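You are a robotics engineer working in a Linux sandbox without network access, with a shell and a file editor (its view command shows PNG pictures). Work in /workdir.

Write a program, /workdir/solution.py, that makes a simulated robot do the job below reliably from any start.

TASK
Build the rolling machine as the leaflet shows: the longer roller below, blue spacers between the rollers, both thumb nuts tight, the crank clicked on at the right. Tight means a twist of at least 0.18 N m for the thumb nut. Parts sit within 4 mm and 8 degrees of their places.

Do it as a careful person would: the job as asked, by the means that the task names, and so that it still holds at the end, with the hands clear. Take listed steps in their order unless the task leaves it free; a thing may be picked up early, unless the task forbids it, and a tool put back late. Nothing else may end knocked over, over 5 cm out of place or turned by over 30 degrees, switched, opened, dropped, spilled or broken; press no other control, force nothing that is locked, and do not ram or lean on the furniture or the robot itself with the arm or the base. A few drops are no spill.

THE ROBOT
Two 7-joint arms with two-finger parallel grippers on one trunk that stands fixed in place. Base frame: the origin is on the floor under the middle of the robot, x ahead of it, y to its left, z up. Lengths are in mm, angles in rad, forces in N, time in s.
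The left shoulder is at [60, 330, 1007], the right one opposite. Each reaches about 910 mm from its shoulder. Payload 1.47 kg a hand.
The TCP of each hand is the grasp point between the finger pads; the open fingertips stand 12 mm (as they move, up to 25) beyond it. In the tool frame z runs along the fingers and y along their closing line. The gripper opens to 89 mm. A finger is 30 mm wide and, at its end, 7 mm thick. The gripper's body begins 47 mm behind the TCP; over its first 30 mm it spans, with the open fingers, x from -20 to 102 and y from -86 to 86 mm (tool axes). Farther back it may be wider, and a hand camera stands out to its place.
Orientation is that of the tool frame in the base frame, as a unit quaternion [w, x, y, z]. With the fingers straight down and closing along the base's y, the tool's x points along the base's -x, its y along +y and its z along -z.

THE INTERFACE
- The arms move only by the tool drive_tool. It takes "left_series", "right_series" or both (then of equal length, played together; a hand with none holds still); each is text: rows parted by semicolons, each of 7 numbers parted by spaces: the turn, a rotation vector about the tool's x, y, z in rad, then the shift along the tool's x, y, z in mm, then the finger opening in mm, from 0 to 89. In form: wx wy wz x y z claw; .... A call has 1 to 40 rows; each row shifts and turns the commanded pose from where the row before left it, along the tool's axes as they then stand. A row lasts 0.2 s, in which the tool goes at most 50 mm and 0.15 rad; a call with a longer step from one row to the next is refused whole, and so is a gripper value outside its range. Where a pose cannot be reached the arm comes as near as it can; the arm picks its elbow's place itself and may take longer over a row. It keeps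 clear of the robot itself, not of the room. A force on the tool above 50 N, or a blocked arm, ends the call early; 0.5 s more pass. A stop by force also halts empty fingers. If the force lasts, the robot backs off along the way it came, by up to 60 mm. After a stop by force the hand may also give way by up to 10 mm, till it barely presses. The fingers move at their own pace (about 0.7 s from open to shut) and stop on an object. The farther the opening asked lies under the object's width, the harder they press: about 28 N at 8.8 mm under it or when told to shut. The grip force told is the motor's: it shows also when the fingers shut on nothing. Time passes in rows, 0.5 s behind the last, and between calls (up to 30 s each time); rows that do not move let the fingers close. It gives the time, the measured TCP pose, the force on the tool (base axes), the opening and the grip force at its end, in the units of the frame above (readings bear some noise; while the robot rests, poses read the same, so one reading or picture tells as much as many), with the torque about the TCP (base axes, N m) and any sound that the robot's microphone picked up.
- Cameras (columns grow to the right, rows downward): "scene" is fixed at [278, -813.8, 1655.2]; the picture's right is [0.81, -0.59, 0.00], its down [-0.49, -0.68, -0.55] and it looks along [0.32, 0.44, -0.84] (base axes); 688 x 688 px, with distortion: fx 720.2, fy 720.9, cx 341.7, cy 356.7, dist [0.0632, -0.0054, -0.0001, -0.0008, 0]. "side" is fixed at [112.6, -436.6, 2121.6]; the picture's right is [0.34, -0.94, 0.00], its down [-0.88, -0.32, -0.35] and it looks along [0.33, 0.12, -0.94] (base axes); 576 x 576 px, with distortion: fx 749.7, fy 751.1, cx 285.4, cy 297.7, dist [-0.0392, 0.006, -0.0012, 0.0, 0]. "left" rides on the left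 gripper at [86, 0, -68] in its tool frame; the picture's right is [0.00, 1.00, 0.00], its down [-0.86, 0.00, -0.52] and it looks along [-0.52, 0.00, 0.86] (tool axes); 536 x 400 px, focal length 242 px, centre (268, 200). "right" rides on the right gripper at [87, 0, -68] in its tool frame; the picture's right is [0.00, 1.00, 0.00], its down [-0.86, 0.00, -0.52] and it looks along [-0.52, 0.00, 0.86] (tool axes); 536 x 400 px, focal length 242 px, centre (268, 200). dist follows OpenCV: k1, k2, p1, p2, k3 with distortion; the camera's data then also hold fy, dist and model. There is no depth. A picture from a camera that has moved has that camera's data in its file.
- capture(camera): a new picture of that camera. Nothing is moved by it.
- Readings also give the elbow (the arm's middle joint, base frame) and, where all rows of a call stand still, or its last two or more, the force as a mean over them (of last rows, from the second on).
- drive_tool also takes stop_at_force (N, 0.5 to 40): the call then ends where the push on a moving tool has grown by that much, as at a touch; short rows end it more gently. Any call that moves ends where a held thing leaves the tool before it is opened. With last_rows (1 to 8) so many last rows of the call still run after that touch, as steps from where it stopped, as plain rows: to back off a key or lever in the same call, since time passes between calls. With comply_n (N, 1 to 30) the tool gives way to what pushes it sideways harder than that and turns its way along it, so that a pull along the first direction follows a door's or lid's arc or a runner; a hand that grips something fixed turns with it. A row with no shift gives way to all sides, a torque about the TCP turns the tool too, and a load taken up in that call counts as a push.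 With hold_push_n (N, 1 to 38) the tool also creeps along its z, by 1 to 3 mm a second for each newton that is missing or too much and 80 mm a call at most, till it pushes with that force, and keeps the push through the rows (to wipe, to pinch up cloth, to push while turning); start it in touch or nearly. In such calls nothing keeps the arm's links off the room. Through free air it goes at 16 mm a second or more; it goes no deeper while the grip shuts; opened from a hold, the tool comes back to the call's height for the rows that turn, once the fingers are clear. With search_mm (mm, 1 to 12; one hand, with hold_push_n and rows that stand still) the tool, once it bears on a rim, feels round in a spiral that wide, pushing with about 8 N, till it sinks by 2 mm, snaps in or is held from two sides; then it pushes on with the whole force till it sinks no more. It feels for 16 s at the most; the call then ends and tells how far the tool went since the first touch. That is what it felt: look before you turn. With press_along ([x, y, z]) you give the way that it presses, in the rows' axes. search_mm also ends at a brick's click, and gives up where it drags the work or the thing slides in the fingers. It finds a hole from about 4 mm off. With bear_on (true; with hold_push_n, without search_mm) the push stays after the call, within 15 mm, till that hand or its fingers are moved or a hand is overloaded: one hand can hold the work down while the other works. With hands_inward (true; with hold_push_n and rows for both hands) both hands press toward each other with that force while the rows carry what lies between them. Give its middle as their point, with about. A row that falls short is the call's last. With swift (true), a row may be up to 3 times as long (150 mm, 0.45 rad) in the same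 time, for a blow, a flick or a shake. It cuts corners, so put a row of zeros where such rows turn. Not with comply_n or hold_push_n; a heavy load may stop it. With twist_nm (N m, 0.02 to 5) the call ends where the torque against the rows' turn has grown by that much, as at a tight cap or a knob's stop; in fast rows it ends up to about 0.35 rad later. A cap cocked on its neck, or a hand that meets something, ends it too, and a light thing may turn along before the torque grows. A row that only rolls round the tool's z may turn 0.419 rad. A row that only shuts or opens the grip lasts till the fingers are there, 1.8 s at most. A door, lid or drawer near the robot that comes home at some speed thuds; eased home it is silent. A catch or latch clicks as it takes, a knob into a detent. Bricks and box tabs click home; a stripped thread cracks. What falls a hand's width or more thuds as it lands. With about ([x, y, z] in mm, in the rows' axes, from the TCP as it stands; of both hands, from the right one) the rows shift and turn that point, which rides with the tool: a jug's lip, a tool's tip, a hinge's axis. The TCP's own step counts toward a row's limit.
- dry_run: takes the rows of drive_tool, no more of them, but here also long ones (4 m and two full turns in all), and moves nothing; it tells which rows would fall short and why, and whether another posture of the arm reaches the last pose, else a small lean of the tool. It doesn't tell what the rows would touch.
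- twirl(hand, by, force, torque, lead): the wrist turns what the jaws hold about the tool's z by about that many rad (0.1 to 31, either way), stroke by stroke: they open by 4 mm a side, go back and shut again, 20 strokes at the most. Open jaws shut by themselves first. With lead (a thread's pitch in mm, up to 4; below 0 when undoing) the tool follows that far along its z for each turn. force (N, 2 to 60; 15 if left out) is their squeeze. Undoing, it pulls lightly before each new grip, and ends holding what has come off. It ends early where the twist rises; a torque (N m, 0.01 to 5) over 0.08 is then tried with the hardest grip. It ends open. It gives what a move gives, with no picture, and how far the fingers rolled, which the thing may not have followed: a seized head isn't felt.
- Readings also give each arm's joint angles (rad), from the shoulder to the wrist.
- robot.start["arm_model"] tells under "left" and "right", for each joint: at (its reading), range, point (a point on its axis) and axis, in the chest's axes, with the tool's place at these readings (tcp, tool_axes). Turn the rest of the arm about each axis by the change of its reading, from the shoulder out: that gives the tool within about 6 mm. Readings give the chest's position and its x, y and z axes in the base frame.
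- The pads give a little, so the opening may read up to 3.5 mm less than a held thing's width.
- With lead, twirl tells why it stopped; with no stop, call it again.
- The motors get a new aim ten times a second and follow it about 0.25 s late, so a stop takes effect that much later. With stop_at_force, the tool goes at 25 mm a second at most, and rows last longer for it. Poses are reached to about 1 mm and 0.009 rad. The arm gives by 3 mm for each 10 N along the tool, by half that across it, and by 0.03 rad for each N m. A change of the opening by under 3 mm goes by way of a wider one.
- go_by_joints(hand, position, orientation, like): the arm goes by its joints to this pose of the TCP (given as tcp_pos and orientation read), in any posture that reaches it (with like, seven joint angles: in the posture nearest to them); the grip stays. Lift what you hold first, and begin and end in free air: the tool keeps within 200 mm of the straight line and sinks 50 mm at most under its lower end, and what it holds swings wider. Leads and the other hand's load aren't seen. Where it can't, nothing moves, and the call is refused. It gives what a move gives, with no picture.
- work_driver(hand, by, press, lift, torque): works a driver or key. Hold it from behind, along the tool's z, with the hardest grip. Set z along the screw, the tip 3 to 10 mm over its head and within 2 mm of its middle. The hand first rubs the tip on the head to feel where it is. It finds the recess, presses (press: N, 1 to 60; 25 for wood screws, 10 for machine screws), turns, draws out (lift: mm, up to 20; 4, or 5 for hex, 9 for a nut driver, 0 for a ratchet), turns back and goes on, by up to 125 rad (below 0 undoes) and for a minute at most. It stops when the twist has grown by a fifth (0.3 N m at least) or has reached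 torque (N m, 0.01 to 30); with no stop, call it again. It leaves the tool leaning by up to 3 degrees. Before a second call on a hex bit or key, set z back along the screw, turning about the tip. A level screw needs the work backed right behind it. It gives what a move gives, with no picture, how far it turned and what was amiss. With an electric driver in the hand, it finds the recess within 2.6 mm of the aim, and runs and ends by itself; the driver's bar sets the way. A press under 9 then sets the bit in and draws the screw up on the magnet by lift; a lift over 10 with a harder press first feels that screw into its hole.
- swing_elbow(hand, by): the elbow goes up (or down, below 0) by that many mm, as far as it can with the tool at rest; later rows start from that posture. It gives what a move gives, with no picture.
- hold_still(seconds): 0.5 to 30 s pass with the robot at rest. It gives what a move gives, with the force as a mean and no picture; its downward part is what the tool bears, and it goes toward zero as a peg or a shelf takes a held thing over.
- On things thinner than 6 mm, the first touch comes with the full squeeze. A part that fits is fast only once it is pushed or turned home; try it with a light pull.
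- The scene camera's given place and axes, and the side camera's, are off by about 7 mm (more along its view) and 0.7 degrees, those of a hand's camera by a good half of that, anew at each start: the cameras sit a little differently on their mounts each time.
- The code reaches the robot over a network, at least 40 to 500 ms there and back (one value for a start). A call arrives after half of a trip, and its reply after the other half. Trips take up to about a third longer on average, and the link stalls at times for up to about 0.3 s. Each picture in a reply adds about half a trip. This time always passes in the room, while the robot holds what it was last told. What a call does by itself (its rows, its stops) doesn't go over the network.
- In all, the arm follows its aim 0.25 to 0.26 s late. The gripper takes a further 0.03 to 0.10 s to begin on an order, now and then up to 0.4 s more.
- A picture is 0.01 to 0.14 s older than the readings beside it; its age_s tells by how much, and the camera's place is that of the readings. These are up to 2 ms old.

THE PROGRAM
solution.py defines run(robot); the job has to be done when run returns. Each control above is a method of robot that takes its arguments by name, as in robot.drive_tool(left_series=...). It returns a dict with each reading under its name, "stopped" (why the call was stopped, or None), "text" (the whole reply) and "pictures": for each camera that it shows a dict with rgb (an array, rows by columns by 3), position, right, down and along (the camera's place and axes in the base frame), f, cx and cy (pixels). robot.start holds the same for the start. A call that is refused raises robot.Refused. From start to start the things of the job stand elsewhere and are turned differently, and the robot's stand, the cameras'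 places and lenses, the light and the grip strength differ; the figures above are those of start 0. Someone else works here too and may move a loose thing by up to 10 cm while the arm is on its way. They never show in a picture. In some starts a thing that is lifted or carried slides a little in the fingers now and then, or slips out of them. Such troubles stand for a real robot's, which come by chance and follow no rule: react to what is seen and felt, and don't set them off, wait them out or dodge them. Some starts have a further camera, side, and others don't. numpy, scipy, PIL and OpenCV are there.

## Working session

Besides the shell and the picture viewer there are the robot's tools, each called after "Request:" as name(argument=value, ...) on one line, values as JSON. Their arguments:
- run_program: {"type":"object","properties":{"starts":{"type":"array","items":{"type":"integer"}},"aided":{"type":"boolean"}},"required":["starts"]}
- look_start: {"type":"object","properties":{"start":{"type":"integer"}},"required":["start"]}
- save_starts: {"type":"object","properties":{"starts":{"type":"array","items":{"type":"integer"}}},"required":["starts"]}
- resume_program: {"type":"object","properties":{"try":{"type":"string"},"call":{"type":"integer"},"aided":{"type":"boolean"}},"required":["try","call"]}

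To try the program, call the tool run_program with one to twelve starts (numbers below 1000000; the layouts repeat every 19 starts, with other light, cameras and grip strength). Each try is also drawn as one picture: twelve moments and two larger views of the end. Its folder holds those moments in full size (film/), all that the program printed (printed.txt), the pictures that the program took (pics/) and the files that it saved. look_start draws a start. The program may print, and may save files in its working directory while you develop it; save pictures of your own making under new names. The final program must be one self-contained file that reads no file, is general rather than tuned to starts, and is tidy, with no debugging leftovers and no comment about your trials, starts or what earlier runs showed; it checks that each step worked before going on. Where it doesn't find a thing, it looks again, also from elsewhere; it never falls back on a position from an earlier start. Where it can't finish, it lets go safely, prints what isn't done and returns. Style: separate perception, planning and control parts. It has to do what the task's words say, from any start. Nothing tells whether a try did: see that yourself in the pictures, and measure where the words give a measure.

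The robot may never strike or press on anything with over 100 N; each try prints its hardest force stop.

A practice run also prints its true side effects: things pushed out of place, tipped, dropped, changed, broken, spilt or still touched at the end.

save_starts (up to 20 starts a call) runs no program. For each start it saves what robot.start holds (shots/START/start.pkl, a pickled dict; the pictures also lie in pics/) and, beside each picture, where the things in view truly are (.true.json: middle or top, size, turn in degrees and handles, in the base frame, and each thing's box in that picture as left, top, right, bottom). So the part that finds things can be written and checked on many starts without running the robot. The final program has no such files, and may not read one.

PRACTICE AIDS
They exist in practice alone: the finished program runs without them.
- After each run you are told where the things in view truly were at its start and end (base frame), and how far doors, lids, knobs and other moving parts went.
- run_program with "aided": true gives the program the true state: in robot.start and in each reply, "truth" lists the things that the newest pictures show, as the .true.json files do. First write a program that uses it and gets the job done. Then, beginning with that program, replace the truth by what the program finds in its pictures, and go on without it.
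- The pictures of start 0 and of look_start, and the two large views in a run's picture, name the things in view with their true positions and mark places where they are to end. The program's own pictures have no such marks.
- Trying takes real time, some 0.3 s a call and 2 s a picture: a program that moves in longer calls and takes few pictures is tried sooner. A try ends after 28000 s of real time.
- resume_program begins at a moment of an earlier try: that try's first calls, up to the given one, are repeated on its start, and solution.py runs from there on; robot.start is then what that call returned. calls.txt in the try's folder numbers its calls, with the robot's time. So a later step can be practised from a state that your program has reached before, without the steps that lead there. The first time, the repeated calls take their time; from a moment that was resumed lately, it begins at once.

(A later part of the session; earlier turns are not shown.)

Request:
run_program(starts=[100,101,102,103,104,105], aided=false)

```text
start 100: the program ran to its end; ended at 1123 s after 418 calls; force stops 0; side effects: none; picture: runs/027_start100/film.png
truly, at the start (base frame, mm): drive roller middle [487.0, -126.0, 762.0], turned -163.0 degrees; plain roller middle [551.0, -96.0, 762.0], turned -163.0 degrees; bridge plate middle [627.0, -73.0, 764.0], turned -73.0 degrees; feed plate middle [718.0, -45.0, 768.0], turned -73.0 degrees; gap spacer middle [388.0, -456.0, 747.0], turned -88.0 degrees; pressure block middle [759.0, -375.0, 749.0], turned 61.0 degrees; gap spacer middle [512.0, -520.0, 747.0], turned 120.0 degrees; pressure block middle [515.0, -562.0, 749.0], turned -91.0 degrees; crank middle [664.0, -508.0, 761.0], turned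 -117.0 degrees; thumb nut middle [406.0, -625.0, 747.0], turned -98.0 degrees; thumb nut middle [486.0, -622.0, 747.0], turned -75.0 degrees
truly, at the end (base frame, mm): drive roller middle [609.0, -308.0, 810.0], turned -180.0 degrees; plain roller middle [610.0, -301.0, 840.0], turned 180.0 degrees; bridge plate middle [610.0, -301.0, 871.0], turned -90.0 degrees; feed plate middle [558.0, -300.0, 826.0], turned -90.0 degrees; gap spacer middle [610.0, -217.0, 825.0], turned -90.0 degrees; pressure block middle [610.0, -217.0, 856.0], turned -90.0 degrees; gap spacer middle [609.0, -383.0, 825.0], turned 90.0 degrees; pressure block middle [610.0, -383.0, 856.0], turned -89.0 degrees; crank middle [609.0, -417.0, 789.0], turned 179.0 degrees; thumb nut middle [629.0, -217.0, 882.0], turned -102.0 degrees; thumb nut middle [591.0, -383.0, 882.0], turned -75.0 degrees; roof spot middle [410.0, 275.0, 746.0], turned -90.0 degrees; roof spot middle [410.0, 215.0, 746.0], turned -90.0 degrees; roof spot middle [470.0, 275.0, 746.0], turned -90.0 degrees; roof spot middle [470.0, 215.0, 746.0], turned -90.0 degrees; roof spot middle [410.0, 155.0, 746.0], turned -90.0 degrees
The crank: it slipped out of the fingers.
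The machine is built.

start 101: the program ran to its end; ended at 862 s after 353 calls; force stops 0; side effects: none; picture: runs/027_start101/film.png
truly, at the start (base frame, mm): drive roller middle [444.0, -39.0, 762.0], turned -174.0 degrees; plain roller middle [512.0, -22.0, 762.0], turned -174.0 degrees; bridge plate middle [591.0, -14.0, 764.0], turned -84.0 degrees; feed plate middle [685.0, -4.0, 768.0], turned -84.0 degrees; gap spacer middle [352.0, -393.0, 747.0], turned -92.0 degrees; pressure block middle [430.0, -242.0, 749.0], turned -75.0 degrees; gap spacer middle [443.0, -498.0, 747.0], turned -91.0 degrees; pressure block middle [359.0, -300.0, 749.0], turned 159.0 degrees; crank middle [620.0, -522.0, 761.0], turned -119.0 degrees; thumb nut middle [422.0, -426.0, 747.0], turned -118.0 degrees; thumb nut middle [497.0, -521.0, 747.0], turned -120.0 degrees
truly, at the end (base frame, mm): drive roller middle [560.0, -258.0, 810.0], turned 180.0 degrees; plain roller middle [560.0, -250.0, 840.0], turned 0.0 degrees; bridge plate middle [561.0, -249.0, 871.0], turned -90.0 degrees; feed plate middle [507.0, -250.0, 826.0], turned -90.0 degrees; gap spacer middle [560.0, -167.0, 825.0], turned -90.0 degrees; pressure block middle [560.0, -333.0, 856.0], turned 90.0 degrees; gap spacer middle [560.0, -333.0, 825.0], turned -90.0 degrees; pressure block middle [560.0, -167.0, 857.0], turned 90.0 degrees; crank middle [558.0, -367.0, 789.0], turned 180.0 degrees; thumb nut middle [579.0, -167.0, 882.0], turned -118.0 degrees; thumb nut middle [541.0, -333.0, 882.0], turned 45.0 degrees; roof spot middle [360.0, 325.0, 746.0], turned -90.0 degrees; roof spot middle [360.0, 265.0, 746.0], turned -90.0 degrees; roof spot middle [420.0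, 325.0, 746.0], turned -90.0 degrees; roof spot middle [420.0, 265.0, 746.0], turned -90.0 degrees; roof spot middle [360.0, 205.0, 746.0], turned -90.0 degrees
The machine is built.

start 102: the program ran to its end; ended at 946 s after 370 calls; force stops 0; side effects: none; picture: runs/027_start102/film.png
truly, at the start (base frame, mm): drive roller middle [427.0, 15.0, 762.0], turned 164.0 degrees; plain roller middle [497.0, 5.0, 762.0], turned 164.0 degrees; bridge plate middle [573.0, -16.0, 764.0], turned -106.0 degrees; feed plate middle [664.0, -41.0, 768.0], turned -106.0 degrees; gap spacer middle [458.0, -388.0, 747.0], turned -127.0 degrees; pressure block middle [671.0, -409.0, 749.0], turned 71.0 degrees; gap spacer middle [354.0, -467.0, 747.0], turned 26.0 degrees; pressure block middle [538.0, -469.0, 749.0], turned 120.0 degrees; crank middle [600.0, -540.0, 761.0], turned -114.0 degrees; thumb nut middle [339.0, -554.0, 747.0], turned -69.0 degrees; thumb nut middle [514.0, -418.0, 747.0], turned -114.0 degrees; parts rack middle [556.0, -11.0, 750.0], turned -106.0 degrees; chimney middle [505.0, 198.0, 771.0], turned -90.0 degrees
truly, at the end (base frame, mm): drive roller middle [560.0, -258.0, 810.0], turned -180.0 degrees; plain roller middle [559.0, -249.0, 840.0], turned 0.0 degrees; bridge plate middle [559.0, -251.0, 871.0], turned -90.0 degrees; feed plate middle [508.0, -251.0, 826.0], turned -90.0 degrees; gap spacer middle [560.0, -333.0, 825.0], turned 90.0 degrees; pressure block middle [560.0, -167.0, 856.0], turned 90.0 degrees; gap spacer middle [560.0, -167.0, 825.0], turned 90.0 degrees; pressure block middle [560.0, -333.0, 856.0], turned 90.0 degrees; crank middle [560.0, -367.0, 789.0], turned 177.0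 degrees; thumb nut middle [579.0, -167.0, 882.0], turned -43.0 degrees; thumb nut middle [541.0, -333.0, 882.0], turned -54.0 degrees; roof spot middle [360.0, 325.0, 746.0], turned -90.0 degrees; roof spot middle [360.0, 265.0, 746.0], turned -90.0 degrees; roof spot middle [420.0, 325.0, 746.0], turned -90.0 degrees; roof spot middle [420.0, 265.0, 746.0], turned -90.0 degrees; roof spot middle [360.0, 205.0, 746.0], turned -90.0 degrees
The machine is built.

start 103: the program ran to its end; ended at 777 s after 332 calls; force stops 0; side effects: none; picture: runs/027_start103/film.png
truly, at the start (base frame, mm): drive roller middle [424.0, -29.0, 762.0], turned -176.0 degrees; plain roller middle [493.0, -14.0, 762.0], turned -176.0 degrees; bridge plate middle [572.0, -8.0, 764.0], turned -86.0 degrees; feed plate middle [667.0, 0.0, 768.0], turned -86.0 degrees; gap spacer middle [364.0, -414.0, 747.0], turned -92.0 degrees; pressure block middle [324.0, -454.0, 749.0], turned -120.0 degrees; gap spacer middle [465.0, -521.0, 747.0], turned -126.0 degrees; pressure block middle [550.0, -536.0, 749.0], turned -67.0 degrees; crank middle [640.0, -520.0, 761.0], turned -100.0 degrees; thumb nut middle [375.0, -527.0, 747.0], turned -70.0 degrees; thumb nut middle [567.0, -441.0, 747.0], turned -90.0 degrees; parts rack middle [554.0, -9.0, 750.0], turned -86.0 degrees; chimney middle [505.0, 198.0, 771.0], turned -90.0 degrees; roof spot middle [420.0, 205.0, 746.0], turned -90.0 degrees; picket fence middle [585.0, 216.0, 772.0], turned -90.0 degrees; window panel middle [515.0, 229.0, 767.0], turned -90.0 degrees
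truly, at the end (base frame, mm): drive roller middle [560.0, -258.0, 810.0], turned 180.0 degrees; plain roller middle [560.0, -250.0, 840.0], turned 0.0 degrees; bridge plate middle [560.0, -251.0, 871.0], turned -90.0 degrees; feed plate middle [508.0, -249.0, 826.0], turned -90.0 degrees; gap spacer middle [560.0, -333.0, 825.0], turned -90.0 degrees; pressure block middle [560.0, -167.0, 856.0], turned -90.0 degrees; gap spacer middle [560.0, -167.0, 825.0], turned -90.0 degrees; pressure block middle [560.0, -333.0, 856.0], turned -89.0 degrees; crank middle [560.0, -367.0, 789.0], turned 180.0 degrees; thumb nut middle [579.0, -167.0, 882.0], turned -45.0 degrees; thumb nut middle [541.0, -333.0, 882.0], turned -88.0 degrees; roof spot middle [360.0, 325.0, 746.0], turned -90.0 degrees; roof spot middle [360.0, 265.0, 746.0], turned -90.0 degrees; roof spot middle [420.0, 325.0, 746.0], turned -90.0 degrees; roof spot middle [420.0, 265.0, 746.0], turned -90.0 degrees; roof spot middle [360.0, 205.0, 746.0], turned -90.0 degrees
The machine is built.

start 104: the program ran to its end; ended at 1079 s after 422 calls; force stops 0; side effects: none; picture: runs/027_start104/film.png
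truly, at the start (base frame, mm): drive roller middle [390.0, 3.0, 762.0], turned -175.0 degrees; plain roller middle [459.0, 18.0, 762.0], turned -175.0 degrees; bridge plate middle [538.0, 25.0, 764.0], turned -85.0 degrees; feed plate middle [633.0, 32.0, 768.0], turned -85.0 degrees; gap spacer middle [342.0, -376.0, 747.0], turned -87.0 degrees; pressure block middle [404.0, -379.0, 749.0], turned 173.0 degrees; gap spacer middle [393.0, -421.0, 747.0], turned -76.0 degrees; pressure block middle [404.0, -154.0, 749.0], turned -112.0 degrees; crank middle [561.0, -448.0, 761.0], turned -112.0 degrees; thumb nut middle [421.0, -472.0, 747.0], turned -78.0 degrees; thumb nut middle [455.0, -568.0, 747.0], turned -3.0 degrees; parts rack middle [521.0, 23.0, 750.0], turned -85.0 degrees; chimney middle [505.0, 198.0, 771.0], turned -90.0 degrees; roof spot middle [420.0, 205.0, 746.0], turned -90.0 degrees; roof spot middle [360.0, 205.0, 746.0], turned -90.0 degrees; window panel middle [515.0, 229.0, 767.0], turned -90.0 degrees
truly, at the end (base frame, mm): drive roller middle [560.0, -258.0, 810.0], turned 180.0 degrees; plain roller middle [560.0, -250.0, 840.0], turned 0.0 degrees; bridge plate middle [561.0, -251.0, 871.0], turned -90.0 degrees; feed plate middle [507.0, -251.0, 826.0], turned -90.0 degrees; gap spacer middle [560.0, -167.0, 825.0], turned -90.0 degrees; pressure block middle [560.0, -333.0, 856.0], turned -90.0 degrees; gap spacer middle [560.0, -333.0, 825.0], turned -90.0 degrees; pressure block middle [560.0, -167.0, 857.0], turned 90.0 degrees; crank middle [559.0, -367.0, 789.0], turned 180.0 degrees; thumb nut middle [541.0, -333.0, 882.0], turned -75.0 degrees; thumb nut middle [579.0, -167.0, 882.0], turned 24.0 degrees; roof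 spot middle [360.0, 325.0, 746.0], turned -90.0 degrees; roof spot middle [360.0, 265.0, 746.0], turned -90.0 degrees; roof spot middle [420.0, 325.0, 746.0], turned -90.0 degrees; roof spot middle [420.0, 265.0, 746.0], turned -90.0 degrees; roof spot middle [360.0, 205.0, 746.0], turned -90.0 degrees
The right spacer: it has slid in the fingers.
The feed plate: it slipped out of the fingers.
The machine is built.

start 105: the program ran to its end; ended at 785 s after 324 calls; force stops 0; side effects: none; picture: runs/027_start105/film.png
truly, at the start (base frame, mm): drive roller middle [363.0, -144.0, 762.0], turned -172.0 degrees; plain roller middle [431.0, -124.0, 762.0], turned -172.0 degrees; bridge plate middle [509.0, -113.0, 764.0], turned -82.0 degrees; feed plate middle [603.0, -100.0, 768.0], turned -82.0 degrees; gap spacer middle [383.0, -487.0, 747.0], turned -63.0 degrees; pressure block middle [351.0, -300.0, 749.0], turned -158.0 degrees; gap spacer middle [465.0, -652.0, 747.0], turned -112.0 degrees; pressure block middle [422.0, -287.0, 749.0], turned -71.0 degrees; crank middle [734.0, -583.0, 761.0], turned -16.0 degrees; thumb nut middle [469.0, -597.0, 747.0], turned -87.0 degrees; thumb nut middle [479.0, -529.0, 747.0], turned -94.0 degrees; chimney middle [505.0, 98.0, 771.0], turned -90.0 degrees; parts rack middle [492.0, -116.0, 750.0], turned -82.0 degrees; window panel middle [515.0, 129.0, 767.0], turned -90.0 degrees; picket fence middle [585.0, 116.0, 772.0], turned -90.0 degrees; roof spot middle [420.0, 105.0, 746.0], turned -90.0 degrees
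truly, at the end (base frame, mm): drive roller middle [560.0, -358.0, 810.0], turned 180.0 degrees; plain roller middle [560.0, -351.0, 840.0], turned -180.0 degrees; bridge plate middle [561.0, -350.0, 871.0], turned 90.0 degrees; feed plate middle [507.0, -350.0, 826.0], turned -90.0 degrees; gap spacer middle [560.0, -267.0, 825.0], turned -90.0 degrees; pressure block middle [560.0, -267.0, 857.0], turned -90.0 degrees; gap spacer middle [560.0, -433.0, 825.0], turned -90.0 degrees; pressure block middle [560.0, -433.0, 857.0], turned 90.0 degrees; crank middle [560.0, -467.0, 789.0], turned 180.0 degrees; thumb nut middle [579.0, -267.0, 882.0], turned -88.0 degrees; thumb nut middle [541.0, -433.0, 882.0], turned -95.0 degrees; roof spot middle [360.0, 225.0, 746.0], turned -90.0 degrees; roof spot middle [420.0, 225.0, 746.0], turned -90.0 degrees; door panel middle [515.0, 229.0, 776.0], turned -90.0 degrees; roof spot middle [360.0, 165.0, 746.0], turned -90.0 degrees; roof spot middle [420.0, 165.0, 746.0], turned -90.0 degrees
The machine is built.
```

```bash
cd /workdir; ls; ls runs | tail -20; wc -l solution.py; md5sum solution.py
```

```text
dev
old
pics
runs
shots
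solution.py
src
src_v2
src_v3
src_v4
src_v5
start0
022_start1
022_start10
022_start13
022_start3
023_start26
023_start29
024_start29
024_start38
024_start39
024_start40
025_start29
025_start39
026_start2
026_start5
027_start100
027_start101
027_start102
027_start103
027_start104
027_start105
1896 solution.py
de14b0f57a3fadf6be30c58313f70aff  solution.py
```

```bash
cd /workdir; ls runs/027_start104; cat runs/027_start104/printed.txt; cat runs/027_start100/printed.txt
```

```text
calls.txt
film
film.png
pics
printed.txt
solution.py
The right spacer: it has slid in the fingers.
The feed plate: it slipped out of the fingers.
The machine is built.
The crank: it slipped out of the fingers.
The machine is built.
```

View /workdir/runs/027_start104/film.png

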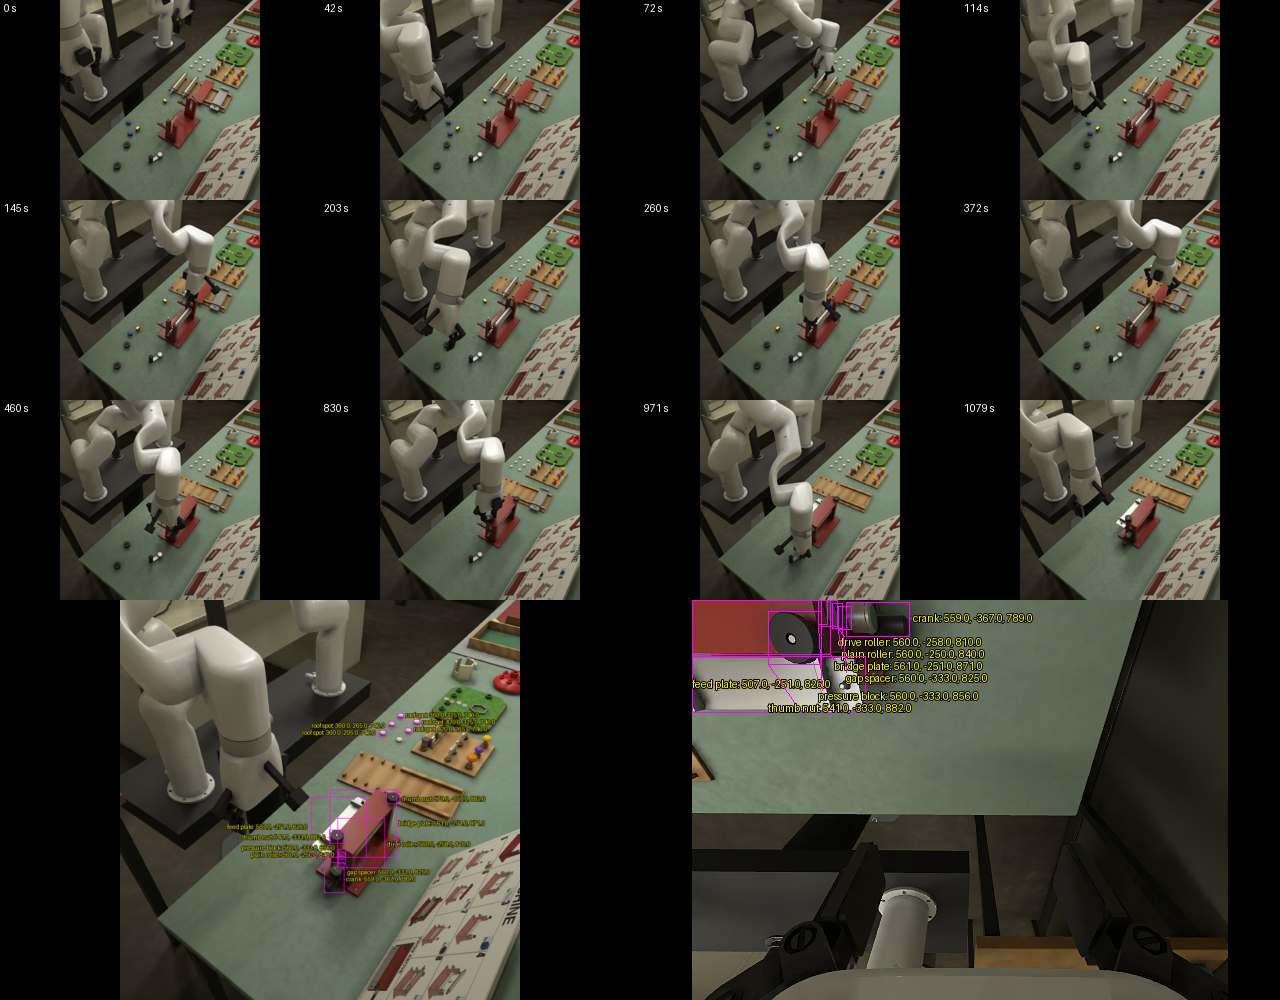

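Request:
run_program(starts=[106,107,108,109,110,111])

```text
start 106: the program ran to its end; ended at 812 s after 347 calls; force stops 0; side effects: none; picture: runs/028_start106/film.png
truly, at the start (base frame, mm): drive roller middle [371.0, -117.0, 762.0], turned -171.0 degrees; plain roller middle [439.0, -97.0, 762.0], turned -171.0 degrees; bridge plate middle [517.0, -84.0, 764.0], turned -81.0 degrees; feed plate middle [611.0, -70.0, 768.0], turned -81.0 degrees; gap spacer middle [402.0, -410.0, 747.0], turned -54.0 degrees; pressure block middle [573.0, -463.0, 749.0], turned -115.0 degrees; gap spacer middle [307.0, -444.0, 747.0], turned -114.0 degrees; pressure block middle [291.0, -239.0, 749.0], turned -175.0 degrees; crank middle [512.0, -523.0, 761.0], turned -83.0 degrees; thumb nut middle [383.0, -515.0, 747.0], turned -41.0 degrees; thumb nut middle [510.0, -630.0, 747.0], turned 153.0 degrees; chimney middle [455.0, 148.0, 771.0], turned -90.0 degrees
truly, at the end (base frame, mm): drive roller middle [509.0, -308.0, 810.0], turned -180.0 degrees; plain roller middle [510.0, -299.0, 840.0], turned 0.0 degrees; bridge plate middle [510.0, -300.0, 871.0], turned -90.0 degrees; feed plate middle [458.0, -300.0, 826.0], turned -90.0 degrees; gap spacer middle [510.0, -217.0, 825.0], turned 90.0 degrees; pressure block middle [510.0, -383.0, 856.0], turned -90.0 degrees; gap spacer middle [510.0, -383.0, 825.0], turned -90.0 degrees; pressure block middle [510.0, -217.0, 856.0], turned 90.0 degrees; crank middle [509.0, -417.0, 789.0], turned 179.0 degrees; thumb nut middle [491.0, -383.0, 882.0], turned 154.0 degrees; thumb nut middle [529.0, -217.0, 882.0], turned 150.0 degrees; door panel middle [465.0, 279.0, 776.0],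 turned -90.0 degrees; roof spot middle [310.0, 275.0, 746.0], turned -90.0 degrees; roof spot middle [370.0, 275.0, 746.0], turned -90.0 degrees; roof spot middle [310.0, 215.0, 746.0], turned -90.0 degrees; roof spot middle [370.0, 215.0, 746.0], turned -90.0 degrees
The machine is built.

start 107: the program ran to its end; ended at 889 s after 368 calls; force stops 0; side effects: none; picture: runs/028_start107/film.png
truly, at the start (base frame, mm): drive roller middle [460.0, -108.0, 762.0], turned 180.0 degrees; plain roller middle [531.0, -99.0, 762.0], turned 180.0 degrees; bridge plate middle [610.0, -100.0, 764.0], turned -90.0 degrees; feed plate middle [705.0, -100.0, 768.0], turned -90.0 degrees; gap spacer middle [408.0, -463.0, 747.0], turned -95.0 degrees; pressure block middle [390.0, -319.0, 749.0], turned -146.0 degrees; gap spacer middle [429.0, -510.0, 747.0], turned -99.0 degrees; pressure block middle [726.0, -252.0, 749.0], turned -67.0 degrees; crank middle [688.0, -555.0, 761.0], turned -72.0 degrees; thumb nut middle [387.0, -635.0, 747.0], turned -18.0 degrees; thumb nut middle [509.0, -632.0, 747.0], turned -98.0 degrees; chimney middle [505.0, 148.0, 771.0], turned -90.0 degrees; roof spot middle [360.0, 155.0, 746.0], turned -90.0 degrees; roof spot middle [420.0, 155.0, 746.0], turned -90.0 degrees; parts rack middle [592.0, -99.0, 750.0], turned -90.0 degrees; window panel middle [515.0, 179.0, 767.0], turned -90.0 degrees
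truly, at the end (base frame, mm): drive roller middle [560.0, -308.0, 810.0], turned 180.0 degrees; plain roller middle [559.0, -300.0, 840.0], turned 0.0 degrees; bridge plate middle [560.0, -299.0, 871.0], turned -90.0 degrees; feed plate middle [507.0, -299.0, 826.0], turned -90.0 degrees; gap spacer middle [560.0, -383.0, 825.0], turned -90.0 degrees; pressure block middle [560.0, -383.0, 856.0], turned -90.0 degrees; gap spacer middle [560.0, -217.0, 825.0], turned -90.0 degrees; pressure block middle [560.0, -217.0, 856.0], turned 90.0 degrees; crank middle [559.0, -417.0, 789.0], turned 177.0 degrees; thumb nut middle [579.0, -217.0, 882.0], turned -27.0 degrees; thumb nut middle [541.0, -383.0, 882.0], turned -93.0 degrees; roof spot middle [360.0, 275.0, 746.0], turned -90.0 degrees; roof spot middle [360.0, 215.0, 746.0], turned -90.0 degrees; roof spot middle [420.0, 275.0, 746.0], turned -90.0 degrees; door panel middle [515.0, 279.0, 776.0], turned -90.0 degrees; roof spot middle [420.0, 215.0, 746.0], turned -90.0 degrees
The right pressure block: none is known that can be taken.
The machine is built.

start 108: the program ran to its end; ended at 1015 s after 398 calls; force stops 0; side effects: none; picture: runs/028_start108/film.png
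truly, at the start (base frame, mm): drive roller middle [427.0, 28.0, 762.0], turned 159.0 degrees; plain roller middle [496.0, 12.0, 762.0], turned 159.0 degrees; bridge plate middle [570.0, -16.0, 764.0], turned -111.0 degrees; feed plate middle [658.0, -50.0, 768.0], turned -111.0 degrees; gap spacer middle [453.0, -390.0, 747.0], turned -68.0 degrees; pressure block middle [725.0, -463.0, 749.0], turned 92.0 degrees; gap spacer middle [405.0, -379.0, 747.0], turned -134.0 degrees; pressure block middle [439.0, -275.0, 749.0], turned -177.0 degrees; crank middle [643.0, -477.0, 761.0], turned -58.0 degrees; thumb nut middle [354.0, -579.0, 747.0], turned -116.0 degrees; thumb nut middle [438.0, -513.0, 747.0], turned 81.0 degrees; parts rack middle [553.0, -10.0, 750.0], turned -111.0 degrees; chimney middle [505.0, 198.0, 771.0], turned -90.0 degrees
truly, at the end (base frame, mm): drive roller middle [560.0, -258.0, 810.0], turned 180.0 degrees; plain roller middle [559.0, -250.0, 840.0], turned 0.0 degrees; bridge plate middle [561.0, -251.0, 871.0], turned -90.0 degrees; feed plate middle [508.0, -249.0, 826.0], turned -90.0 degrees; gap spacer middle [560.0, -333.0, 825.0], turned 90.0 degrees; pressure block middle [560.0, -167.0, 856.0], turned 90.0 degrees; gap spacer middle [560.0, -167.0, 825.0], turned -90.0 degrees; pressure block middle [560.0, -333.0, 856.0], turned 90.0 degrees; crank middle [560.0, -367.0, 789.0], turned 179.0 degrees; thumb nut middle [579.0, -167.0, 882.0], turned -86.0 degrees; thumb nut middle [541.0, -333.0, 882.0], turned 84.0 degrees; roof spot middle [360.0, 325.0, 746.0], turned -90.0 degrees; roof spot middle [360.0, 265.0, 746.0], turned -90.0 degrees; roof spot middle [420.0, 325.0, 746.0], turned -90.0 degrees; roof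 spot middle [420.0, 265.0, 746.0], turned -90.0 degrees; roof spot middle [360.0, 205.0, 746.0], turned -90.0 degrees
The right spacer: it has slid in the fingers.
The machine is built.

start 109: the program ran to its end; ended at 978 s after 396 calls; force stops 0; side effects: none; picture: runs/028_start109/film.png
truly, at the start (base frame, mm): drive roller middle [486.0, -83.0, 762.0], turned 173.0 degrees; plain roller middle [556.0, -83.0, 762.0], turned 173.0 degrees; bridge plate middle [635.0, -93.0, 764.0], turned -97.0 degrees; feed plate middle [729.0, -105.0, 768.0], turned -97.0 degrees; gap spacer middle [520.0, -440.0, 747.0], turned -9.0 degrees; pressure block middle [699.0, -354.0, 749.0], turned -162.0 degrees; gap spacer middle [459.0, -574.0, 747.0], turned -126.0 degrees; pressure block middle [516.0, -370.0, 749.0], turned 178.0 degrees; crank middle [690.0, -454.0, 761.0], turned -83.0 degrees; thumb nut middle [475.0, -497.0, 747.0], turned -111.0 degrees; thumb nut middle [552.0, -532.0, 747.0], turned 30.0 degrees
truly, at the end (base frame, mm): drive roller middle [610.0, -308.0, 810.0], turned 180.0 degrees; plain roller middle [609.0, -299.0, 840.0], turned 0.0 degrees; bridge plate middle [610.0, -301.0, 871.0], turned -90.0 degrees; feed plate middle [557.0, -301.0, 826.0], turned -90.0 degrees; gap spacer middle [610.0, -383.0, 825.0], turned 90.0 degrees; pressure block middle [610.0, -383.0, 856.0], turned -90.0 degrees; gap spacer middle [610.0, -217.0, 825.0], turned -90.0 degrees; pressure block middle [610.0, -217.0, 856.0], turned -90.0 degrees; crank middle [610.0, -417.0, 789.0], turned 1.0 degrees; thumb nut middle [629.0, -217.0, 882.0], turned 134.0 degrees; thumb nut middle [591.0, -383.0, 882.0], turned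 -140.0 degrees; roof spot middle [410.0, 275.0, 746.0], turned -90.0 degrees; roof spot middle [410.0, 215.0, 746.0], turned -90.0 degrees; roof spot middle [470.0, 275.0, 746.0], turned -90.0 degrees; roof spot middle [470.0, 215.0, 746.0], turned -90.0 degrees; roof spot middle [410.0, 155.0, 746.0], turned -90.0 degrees
The right thumb nut: it doesn't get tight.
The machine is built.

start 110: the program ran to its end; ended at 811 s after 355 calls; force stops 0; side effects: none; picture: runs/028_start110/film.png
truly, at the start (base frame, mm): drive roller middle [426.0, -85.0, 762.0], turned -161.0 degrees; plain roller middle [489.0, -54.0, 762.0], turned -161.0 degrees; bridge plate middle [564.0, -28.0, 764.0], turned -71.0 degrees; feed plate middle [654.0, 2.0, 768.0], turned -71.0 degrees; gap spacer middle [392.0, -417.0, 747.0], turned -93.0 degrees; pressure block middle [515.0, -367.0, 749.0], turned -52.0 degrees; gap spacer middle [459.0, -567.0, 747.0], turned -128.0 degrees; pressure block middle [544.0, -502.0, 749.0], turned -140.0 degrees; crank middle [619.0, -507.0, 761.0], turned -87.0 degrees; thumb nut middle [491.0, -446.0, 747.0], turned -76.0 degrees; thumb nut middle [605.0, -584.0, 747.0], turned -167.0 degrees; parts rack middle [547.0, -34.0, 750.0], turned -71.0 degrees; chimney middle [555.0, 198.0, 771.0], turned -90.0 degrees; roof spot middle [470.0, 205.0, 746.0], turned -90.0 degrees; roof spot middle [410.0, 205.0, 746.0], turned -90.0 degrees; window panel middle [565.0, 229.0, 767.0], turned -90.0 degrees
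truly, at the end (base frame, mm): drive roller middle [611.0, -258.0, 810.0], turned -180.0 degrees; plain roller middle [609.0, -249.0, 840.0], turned 0.0 degrees; bridge plate middle [610.0, -250.0, 871.0], turned -90.0 degrees; feed plate middle [558.0, -249.0, 826.0], turned -90.0 degrees; gap spacer middle [610.0, -333.0, 825.0], turned -90.0 degrees; pressure block middle [610.0, -333.0, 856.0], turned 89.0 degrees; gap spacer middle [610.0, -167.0, 825.0], turned -90.0 degrees; pressure block middle [610.0, -167.0, 856.0], turned -90.0 degrees; crank middle [611.0, -367.0, 789.0], turned 179.0 degrees; thumb nut middle [591.0, -333.0, 882.0], turned -108.0 degrees; thumb nut middle [629.0, -167.0, 882.0], turned -101.0 degrees; roof spot middle [410.0, 265.0, 746.0], turned -90.0 degrees; roof spot middle [410.0, 325.0, 746.0], turned -90.0 degrees; roof spot middle [410.0, 205.0, 746.0], turned -90.0 degrees; roof spot middle [470.0, 265.0, 746.0], turned -90.0 degrees; roof spot middle [470.0, 325.0, 746.0], turned -90.0 degrees
The machine is built.

start 111: the program ran to its end; ended at 851 s after 345 calls; force stops 0; side effects: none; picture: runs/028_start111/film.png
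truly, at the start (base frame, mm): drive roller middle [372.0, -47.0, 762.0], turned 173.0 degrees; plain roller middle [443.0, -46.0, 762.0], turned 173.0 degrees; bridge plate middle [522.0, -56.0, 764.0], turned -97.0 degrees; feed plate middle [616.0, -67.0, 768.0], turned -97.0 degrees; gap spacer middle [377.0, -381.0, 747.0], turned -26.0 degrees; pressure block middle [341.0, -321.0, 749.0], turned 171.0 degrees; gap spacer middle [449.0, -415.0, 747.0], turned -71.0 degrees; pressure block middle [425.0, -486.0, 749.0], turned -7.0 degrees; crank middle [553.0, -428.0, 761.0], turned -88.0 degrees; thumb nut middle [335.0, -557.0, 747.0], turned -86.0 degrees; thumb nut middle [382.0, -443.0, 747.0], turned -67.0 degrees; parts rack middle [504.0, -54.0, 750.0], turned -97.0 degrees; chimney middle [455.0, 198.0, 771.0], turned -90.0 degrees; roof spot middle [370.0, 205.0, 746.0], turned -90.0 degrees; roof spot middle [310.0, 205.0, 746.0], turned -90.0 degrees; window panel middle [465.0, 229.0, 767.0], turned -90.0 degrees
truly, at the end (base frame, mm): drive roller middle [510.0, -258.0, 810.0], turned -180.0 degrees; plain roller middle [509.0, -249.0, 840.0], turned 0.0 degrees; bridge plate middle [511.0, -251.0, 871.0], turned -90.0 degrees; feed plate middle [457.0, -251.0, 826.0], turned -90.0 degrees; gap spacer middle [510.0, -167.0, 825.0], turned -90.0 degrees; pressure block middle [510.0, -167.0, 856.0], turned 89.0 degrees; gap spacer middle [510.0, -333.0, 825.0], turned -90.0 degrees; pressure block middle [510.0, -333.0, 856.0], turned 90.0 degrees; crank middle [510.0, -367.0, 789.0], turned 139.0 degrees; thumb nut middle [529.0, -167.0, 882.0], turned -51.0 degrees; thumb nut middle [491.0, -333.0, 882.0], turned -67.0 degrees; door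 panel middle [465.0, 329.0, 776.0], turned -90.0 degrees; roof spot middle [310.0, 325.0, 746.0], turned -90.0 degrees; roof spot middle [310.0, 265.0, 746.0], turned -90.0 degrees; roof spot middle [370.0, 325.0, 746.0], turned -90.0 degrees; roof spot middle [370.0, 265.0, 746.0], turned -90.0 degrees
The machine is built.
```

```bash
cd /workdir; grep -n "doesn't get tight" solution.py; sed -n '/^def tighten/,/^def [a-z_]*crank/p' solution.py | head -150; grep -n "twirl\|twist" runs/028_start109/calls.txt | cut -c1-260 | head -80
```

```text
1774:            raise Mishap("it doesn't get tight")
278:278 499.2 s twirl
279:279 568.7 s twirl
280:280 592.4 s twirl
302:302 688.6 s twirl
303:303 747.9 s twirl
304:304 799.8 s twirl
314:314 833.6 s twirl
```

View /workdir/runs/028_start111/film.png

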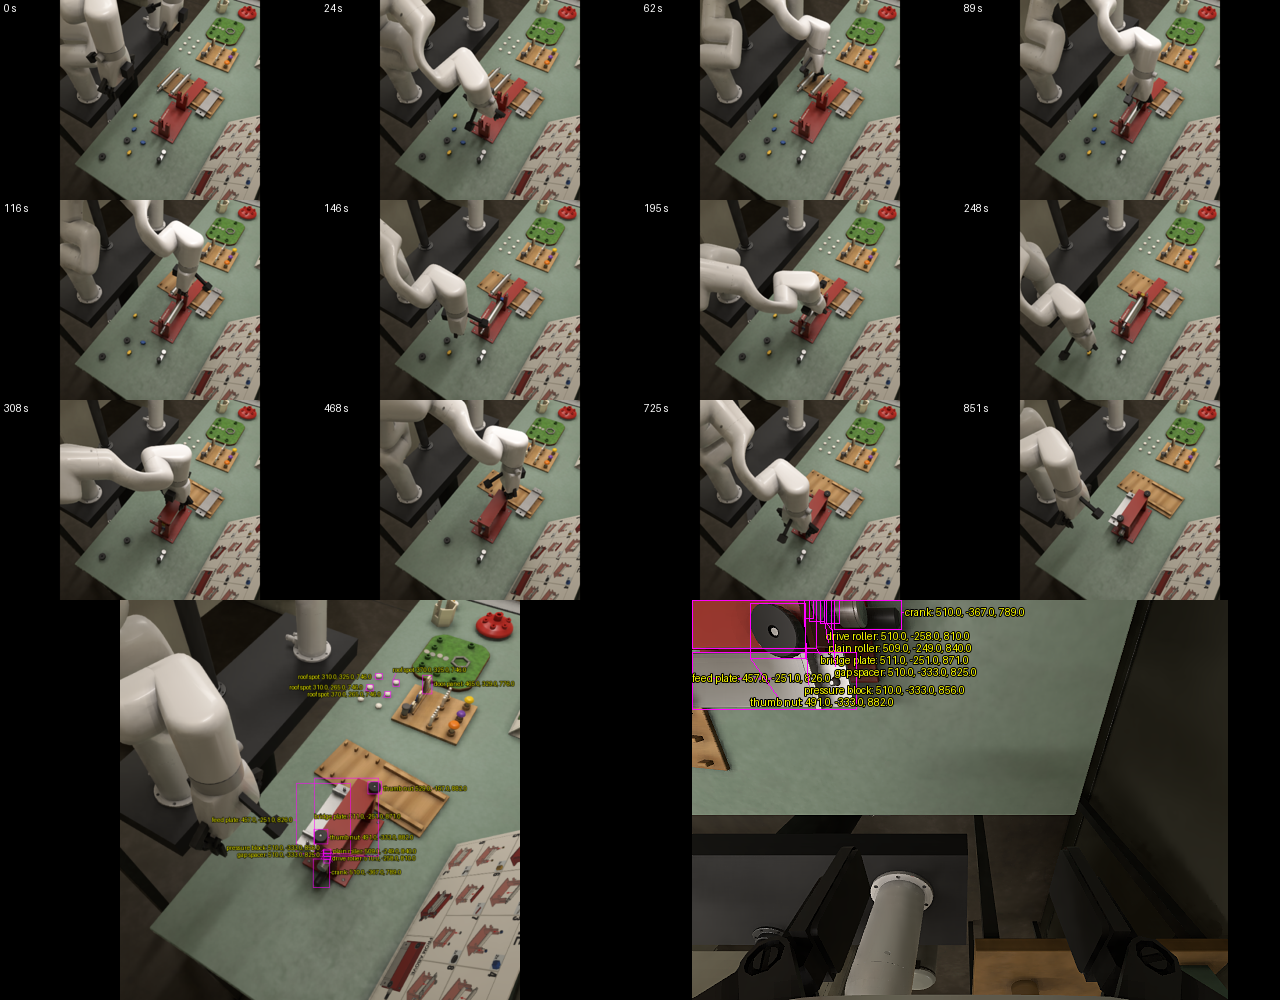

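```bash
cd /workdir; sed -n 1690,1896p solution.py; sed -n 270,325p runs/028_start109/calls.txt
```

```text
        self.done = []

    # ---- fitting
    def fetch(self, kind, end):
        """Takes a part of the kind in a grip for fitting it, after laying it out for that if need be."""
        for _ in range(ATTEMPTS):
            plan = make_plan(self.kinematics, self.scene, kind, end)
            if plan is None:
                raise Mishap("none is known that can be taken")
            self.plan = plan
            if self.pick(plan.part, plan.grip):
                if plan.rest is None:
                    self.home = self.scene.frame @ plan.target @ plan.grip.tool
                    return
                self.lay_down(plan.target, plan.rest)
                if plan.part.kind in self.scene.tumbled:
                    self.inspect(plan.rest)
        raise Mishap("it doesn't lie so that it can be taken")

    def line_up(self, target, via):
        """Holds the part right before its seat, by a look at both; returns the shift that is left to go."""
        scene, kind = self.scene, self.held.kind
        shifts = way_in(kind)
        if self.way_out:
            self.back_out()
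        else:
            self.travel(scene.frame @ shifted(target, shifts[0]) @ inverse(self.held.pose), via)
        view = self.look()
        hold, slide = fit_held(view, self.held)
        load = placed(SHAPES[kind], view.tool @ hold)
        covers = load + scene.machine[len(FRAME):]
        fit = fit_outline([view], FRAME, "red", scene.frame, (1.5, 1.5, 0.5, 0, 0, 0.1), 3, covers)
        if kind not in LONG_PARTS and slide > SLID + 0.5 * self.attempt:
            raise Mishap("it has slid in the fingers")
        tools = [fit.pose @ shifted(target, shift) @ inverse(hold) for shift in shifts]
        self.home, self.way_out = tools[-1], tools[:1]
        for tool in tools[1:-2]:
            self.hand.go(tool)
            self.way_out.append(tool)
        self.hand.settle(tools[-2])
        self.way_out.append(tools[-2])
        return tools[-1][:3, 3] - tools[-2][:3, 3]

    def push_in(self, way):
        """Pushes a roller or plate along the way, feeling round if it is stopped; True if it is in.

        A plate that is well down its pins slides the last bit when it is let go.
        """
        length, roller = np.linalg.norm(way), "roller" in self.plan.part.kind
        went = self.hand.feel(way * (length + 2) / length, 10)
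        if went < length - (2 if roller else 3):
            went += self.hand.search(way / length, 10, 3)
        return went > length - (2 if roller else 7)

    def drop_in(self, way):
        """Starts a spacer or block in its slot, and lets it slide on down; False if the slot isn't found."""
        grip = self.plan.grip
        went = self.hand.feel(way, 8, 1)
        if went < np.linalg.norm(way) - 2.2:
            return False
        self.hand.open(grip.release)
        self.hand.go(shifted(self.home, 3 * Z))     # so that the fingers can't shut on the post
        if self.hand.grip(grip.width):
            raise Mishap("it sticks in the slot")
        return True

    def screw_on(self, way):
        """Sets the nut on the stud and tightens it; False if the stud isn't found."""
        went = self.hand.feel(way * 0.6, 4, 1)
        if went < 5.5:
            went += self.hand.search(-Z, 6, 3)
        if went < 5.5:
            return False
        self.tighten()
        return True

    def tighten(self):
        """Turns the nut till the torque is there, with the nut down on the bridge."""
        hand, self.held = self.hand, None
        for torque in NUT_TORQUES:
            stopped = hand.twirl(31, lead=NUT_PITCH, torque=torque)
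            if stopped:
                break
        if "torque asked for" not in stopped or hand.pose[2, 3] > self.home[2, 3] + 5:
            raise Mishap("it doesn't get tight")

    def click_on(self, way):
        """Starts the crank on the stub and presses it home; False if it isn't fast then."""
        went = self.hand.feel(way, 8, 1)
        if went < 8:
            went += self.hand.search(self.scene.frame[:3, 1], 10, 3)
        return went > 8 and self.press_home()

    def press_home(self):
        """Presses the crank till it clicks; True if it then stands a light pull."""
        hand, grip, inward = self.hand, self.plan.grip, self.scene.frame[:3, 1]
        for beyond in (14, 22):
            left = (self.home - hand.pose)[:3, 3] @ inward
            hand.feel((left + beyond) * inward, 34, 1)
            hand.feel(-3 * inward, 30)
            if "snap" in hand.sounds:
                break
        hand.open(grip.release)
        hand.grip(grip.width)
        hand.feel(-10 * inward, 4, 1)
        return (self.home - hand.pose)[:3, 3] @ inward < 5

    def fit(self, kind, end):
        """Fetches a part and puts it in; where it meets an edge, it is offered a little to either side."""
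        self.fetch(kind, end)
        fasten = {"spacer": self.drop_in, "pressure block": self.drop_in, "thumb nut": self.screw_on,
                  "crank": self.click_on}.get(kind, self.push_in)
        via = apply(self.scene.frame, [(-115, -POST_Y - 30, 0), (-115, POST_Y - 30, 0)]) if end == LEFT else ()
        for offset in (0, 0, 1.2, -1.2, 2.4, -2.4):
            self.hand.sounds = ""
            if fasten(self.line_up(shifted(self.plan.target, offset * X), via)):
                return
        raise Mishap("it doesn't go in")

    def fasten_again(self, kind):
        """Takes hold of a part that is at its seat after a mishap, but may be loose or askew, and makes it fast."""
        hand, grip = self.hand, self.plan.grip
        if self.askew is not None:
            tool = self.askew @ self.home
            lift = max(tool[2, 3] - self.home[2, 3], 0) + 2
            hand.opening = grip.opening
            self.travel(shifted(tool, 70 * Z))
            self.way_out = [hand.aim]
            hand.go(tool)
            if hand.grip(grip.width):
                hand.go(shifted(self.home, lift * Z))
                self.push_in(-lift * Z)
        elif kind == "thumb nut":
            hand.opening = 0
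            self.travel(shifted(self.home, 40 * Z))
            self.way_out = [hand.aim]
            hand.feel(-32 * Z, 3, 1)
            top = hand.pose
            hand.go(shifted(top, 6 * Z))
            hand.open(grip.opening)
            hand.go(shifted(top, -GRIP_DEPTHS[kind] * Z))
            self.tighten()
        elif kind == "crank":
            outward = -self.scene.frame[:3, 1]
            hand.opening = grip.opening
            self.travel(shifted(self.home, 35 * outward))
            self.way_out = [hand.aim]
            hand.go(shifted(self.home, 4 * outward))
            if not (hand.grip(grip.width) and self.press_home()):
                raise Mishap("it doesn't click on")

    # ---- checking and starting over
    def sits(self, kind, end):
        """Whether looks from the side show the part at its seat, or a nut on its way there; notes a plate's skew."""
        scene, views, self.askew = self.scene, [], None
        place = scene.frame @ seat(kind, end)
        lifts = (0, 5, 10) if kind == "thumb nut" else (0,)
        for post in (LEFT, RIGHT) if kind == "feed plate" else (end or RIGHT,):
            views.append(self.look_at_post(post))
            value = max(presence(views[-1], kind, shifted(place, lift * Z), scene.machine) for lift in lifts)
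            if value < 0.6:
                return False
        if kind == "feed plate":
            seen, askew = measure_plate(views, Part(kind, place), scene.machine)
            self.askew = seen @ inverse(place) if askew else None
        return True

    def install(self, kind, end):
        """Does one step of the leaflet and checks it; after a mishap it takes stock and tries again."""
        self.home, self.handled = None, set()
        for attempt in range(ATTEMPTS):
            self.attempt = attempt
            try:
                self.get_clear()
                if self.home is not None and self.sits(kind, end):
                    self.fasten_again(kind)
                else:
                    if attempt:
                        self.survey(kind, [step[0] for step in STEPS[len(self.done):]], attempt)
                    self.fit(kind, end)
                self.let_go()
                self.back_out()
                if self.sits(kind, end) and self.askew is None:
                    return
                raise Mishap("it isn't seen in its place")
            except Mishap as mishap:
                print(f"The {name_of(kind, end)}: {mishap}.")
                self.scene.tumbled |= self.handled
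        raise Impasse(f"the {name_of(kind, end)} can't be fitted")

    def build(self):
        self.set_up()
        for kind, end in STEPS:
            self.install(kind, end)
            self.scene.built.append(Part(kind, self.scene.frame @ seat(kind, end)))
            self.done.append((kind, end))


def run(robot):
    builder = Builder(robot)
    for action in (builder.build, builder.withdraw):
        try:
            action()
        except (Mishap, Impasse) as trouble:
            print(f"Stopped: {trouble}.")
    missing = [name_of(*step) for step in STEPS if step not in builder.done]
    print(f"Not done: {', '.join(missing)}." if missing else "The machine is built.")
270 430.4 s drive_tool
271 431.4 s drive_tool
272 431.5 s capture
273 432.8 s drive_tool
274 433.6 s drive_tool
275 434.5 s drive_tool
276 435.4 s drive_tool
277 438.0 s drive_tool
278 499.2 s twirl
279 568.7 s twirl
280 592.4 s twirl
281 595.5 s drive_tool
282 596.6 s drive_tool
283 599.7 s drive_tool
284 599.9 s capture
285 604.8 s drive_tool
286 605.0 s capture
287 608.2 s drive_tool
288 608.3 s capture
289 609.4 s drive_tool
290 610.3 s drive_tool
291 611.8 s drive_tool
292 612.7 s drive_tool
293 613.5 s drive_tool
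294 614.8 s drive_tool
295 616.5 s drive_tool
296 619.2 s drive_tool
297 621.0 s drive_tool
298 622.0 s drive_tool
299 622.1 s capture
300 623.3 s drive_tool
301 626.1 s drive_tool
302 688.6 s twirl
303 747.9 s twirl
304 799.8 s twirl
305 803.5 s drive_tool
306 804.5 s drive_tool
307 807.5 s drive_tool
308 807.7 s capture
309 811.2 s drive_tool
310 818.5 s drive_tool
311 819.5 s drive_tool
312 820.7 s drive_tool
313 822.1 s drive_tool
314 833.6 s twirl
315 835.9 s drive_tool
316 839.2 s drive_tool
317 839.4 s capture
318 843.0 s drive_tool
319 843.1 s capture
320 845.6 s drive_tool
321 845.7 s capture
322 846.8 s drive_tool
323 847.7 s drive_tool
324 849.2 s drive_tool
325 850.1 s drive_tool
```

```bash
cd /workdir; grep -n "NUT_TORQUES\|NUT_PITCH" solution.py; sed -n '/    def twirl/,/^    def [a-z]/p' solution.py | head -30; ls dev; cp solution.py old/solution_final_028.py; md5sum old/solution_final_028.py
```

```text
1673:NUT_PITCH = 1.5
1674:NUT_TORQUES = (0.27, 0.27, 0.27, 0.27, 0.24, 0.22)      # N m, call by call; a weak grip may slip before the first
1769:        for torque in NUT_TORQUES:
1770:            stopped = hand.twirl(31, lead=NUT_PITCH, torque=torque)
    def twirl(self, by, **options):
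        """Turns what is between the fingers; returns why that stopped, if it did."""
        self.held_width = None
        stopped = self.call(self.robot.twirl, hand=self.name, by=by, **options)
        self.take(self.reply)
        self.opening = self.width
        return stopped

    def swing(self, goal, angles):
askew.py
ba.py
cal.pkl
cam.py
crop.py
e1.py
e2.py
e3.py
e4.py
final.py
fit.py
flip.py
hook.py
lg.py
lg.sh
lib0.py
lib1.py
meas.py
mk.sh
mont.py
off.py
recheck.py
res.py
scatter.py
stages.py
sub.py
t1.py
t10.py
t11.py
t2.py
t20.py
t21.py
t22.py
t23.py
t24.py
t25.py
t26.py
t27.py
t28.py
t29.py
t3.py
t30.py
t31.py
t32.py
t33.py
t34.py
t35.py
t36.py
t37.py
t38.py
t4.py
t40.py
t41.py
t42.py
t43.py
t44.py
t45.py
t46.py
t47.py
t48.py
t49.py
t5.py
t50.py
t51.py
t52.py
t53.py
t54.py
t55.py
t56.py
t57.py
t58.py
t59.py
t6.py
t60.py
t61.py
t62.py
t63.py
t64.py
t65.py
t66.py
t7.py
t8.py
t9.py
x0.npy
x1.py
x2.py
x3.py
x4.py
x5.py
x_fp.py
x_grip.py
x_res.py
x_setup.py
de14b0f57a3fadf6be30c58313f70aff  old/solution_final_028.py
```

```bash
cd /workdir; cat > solution.py <<'EOF'
def run(robot):
    s = robot.start
    print("stopped:", s["stopped"])
    print("\n".join(l for l in s["text"].splitlines() if not l.startswith(("left", "chest")))[:1200])
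    r = robot.capture(camera="right")
    for t in r.get("truth", []):
        if "nut" in str(t.get("name", t)):
            print(t)
    raise SystemExit("probe only")
EOF
```

```text
(no output)
```

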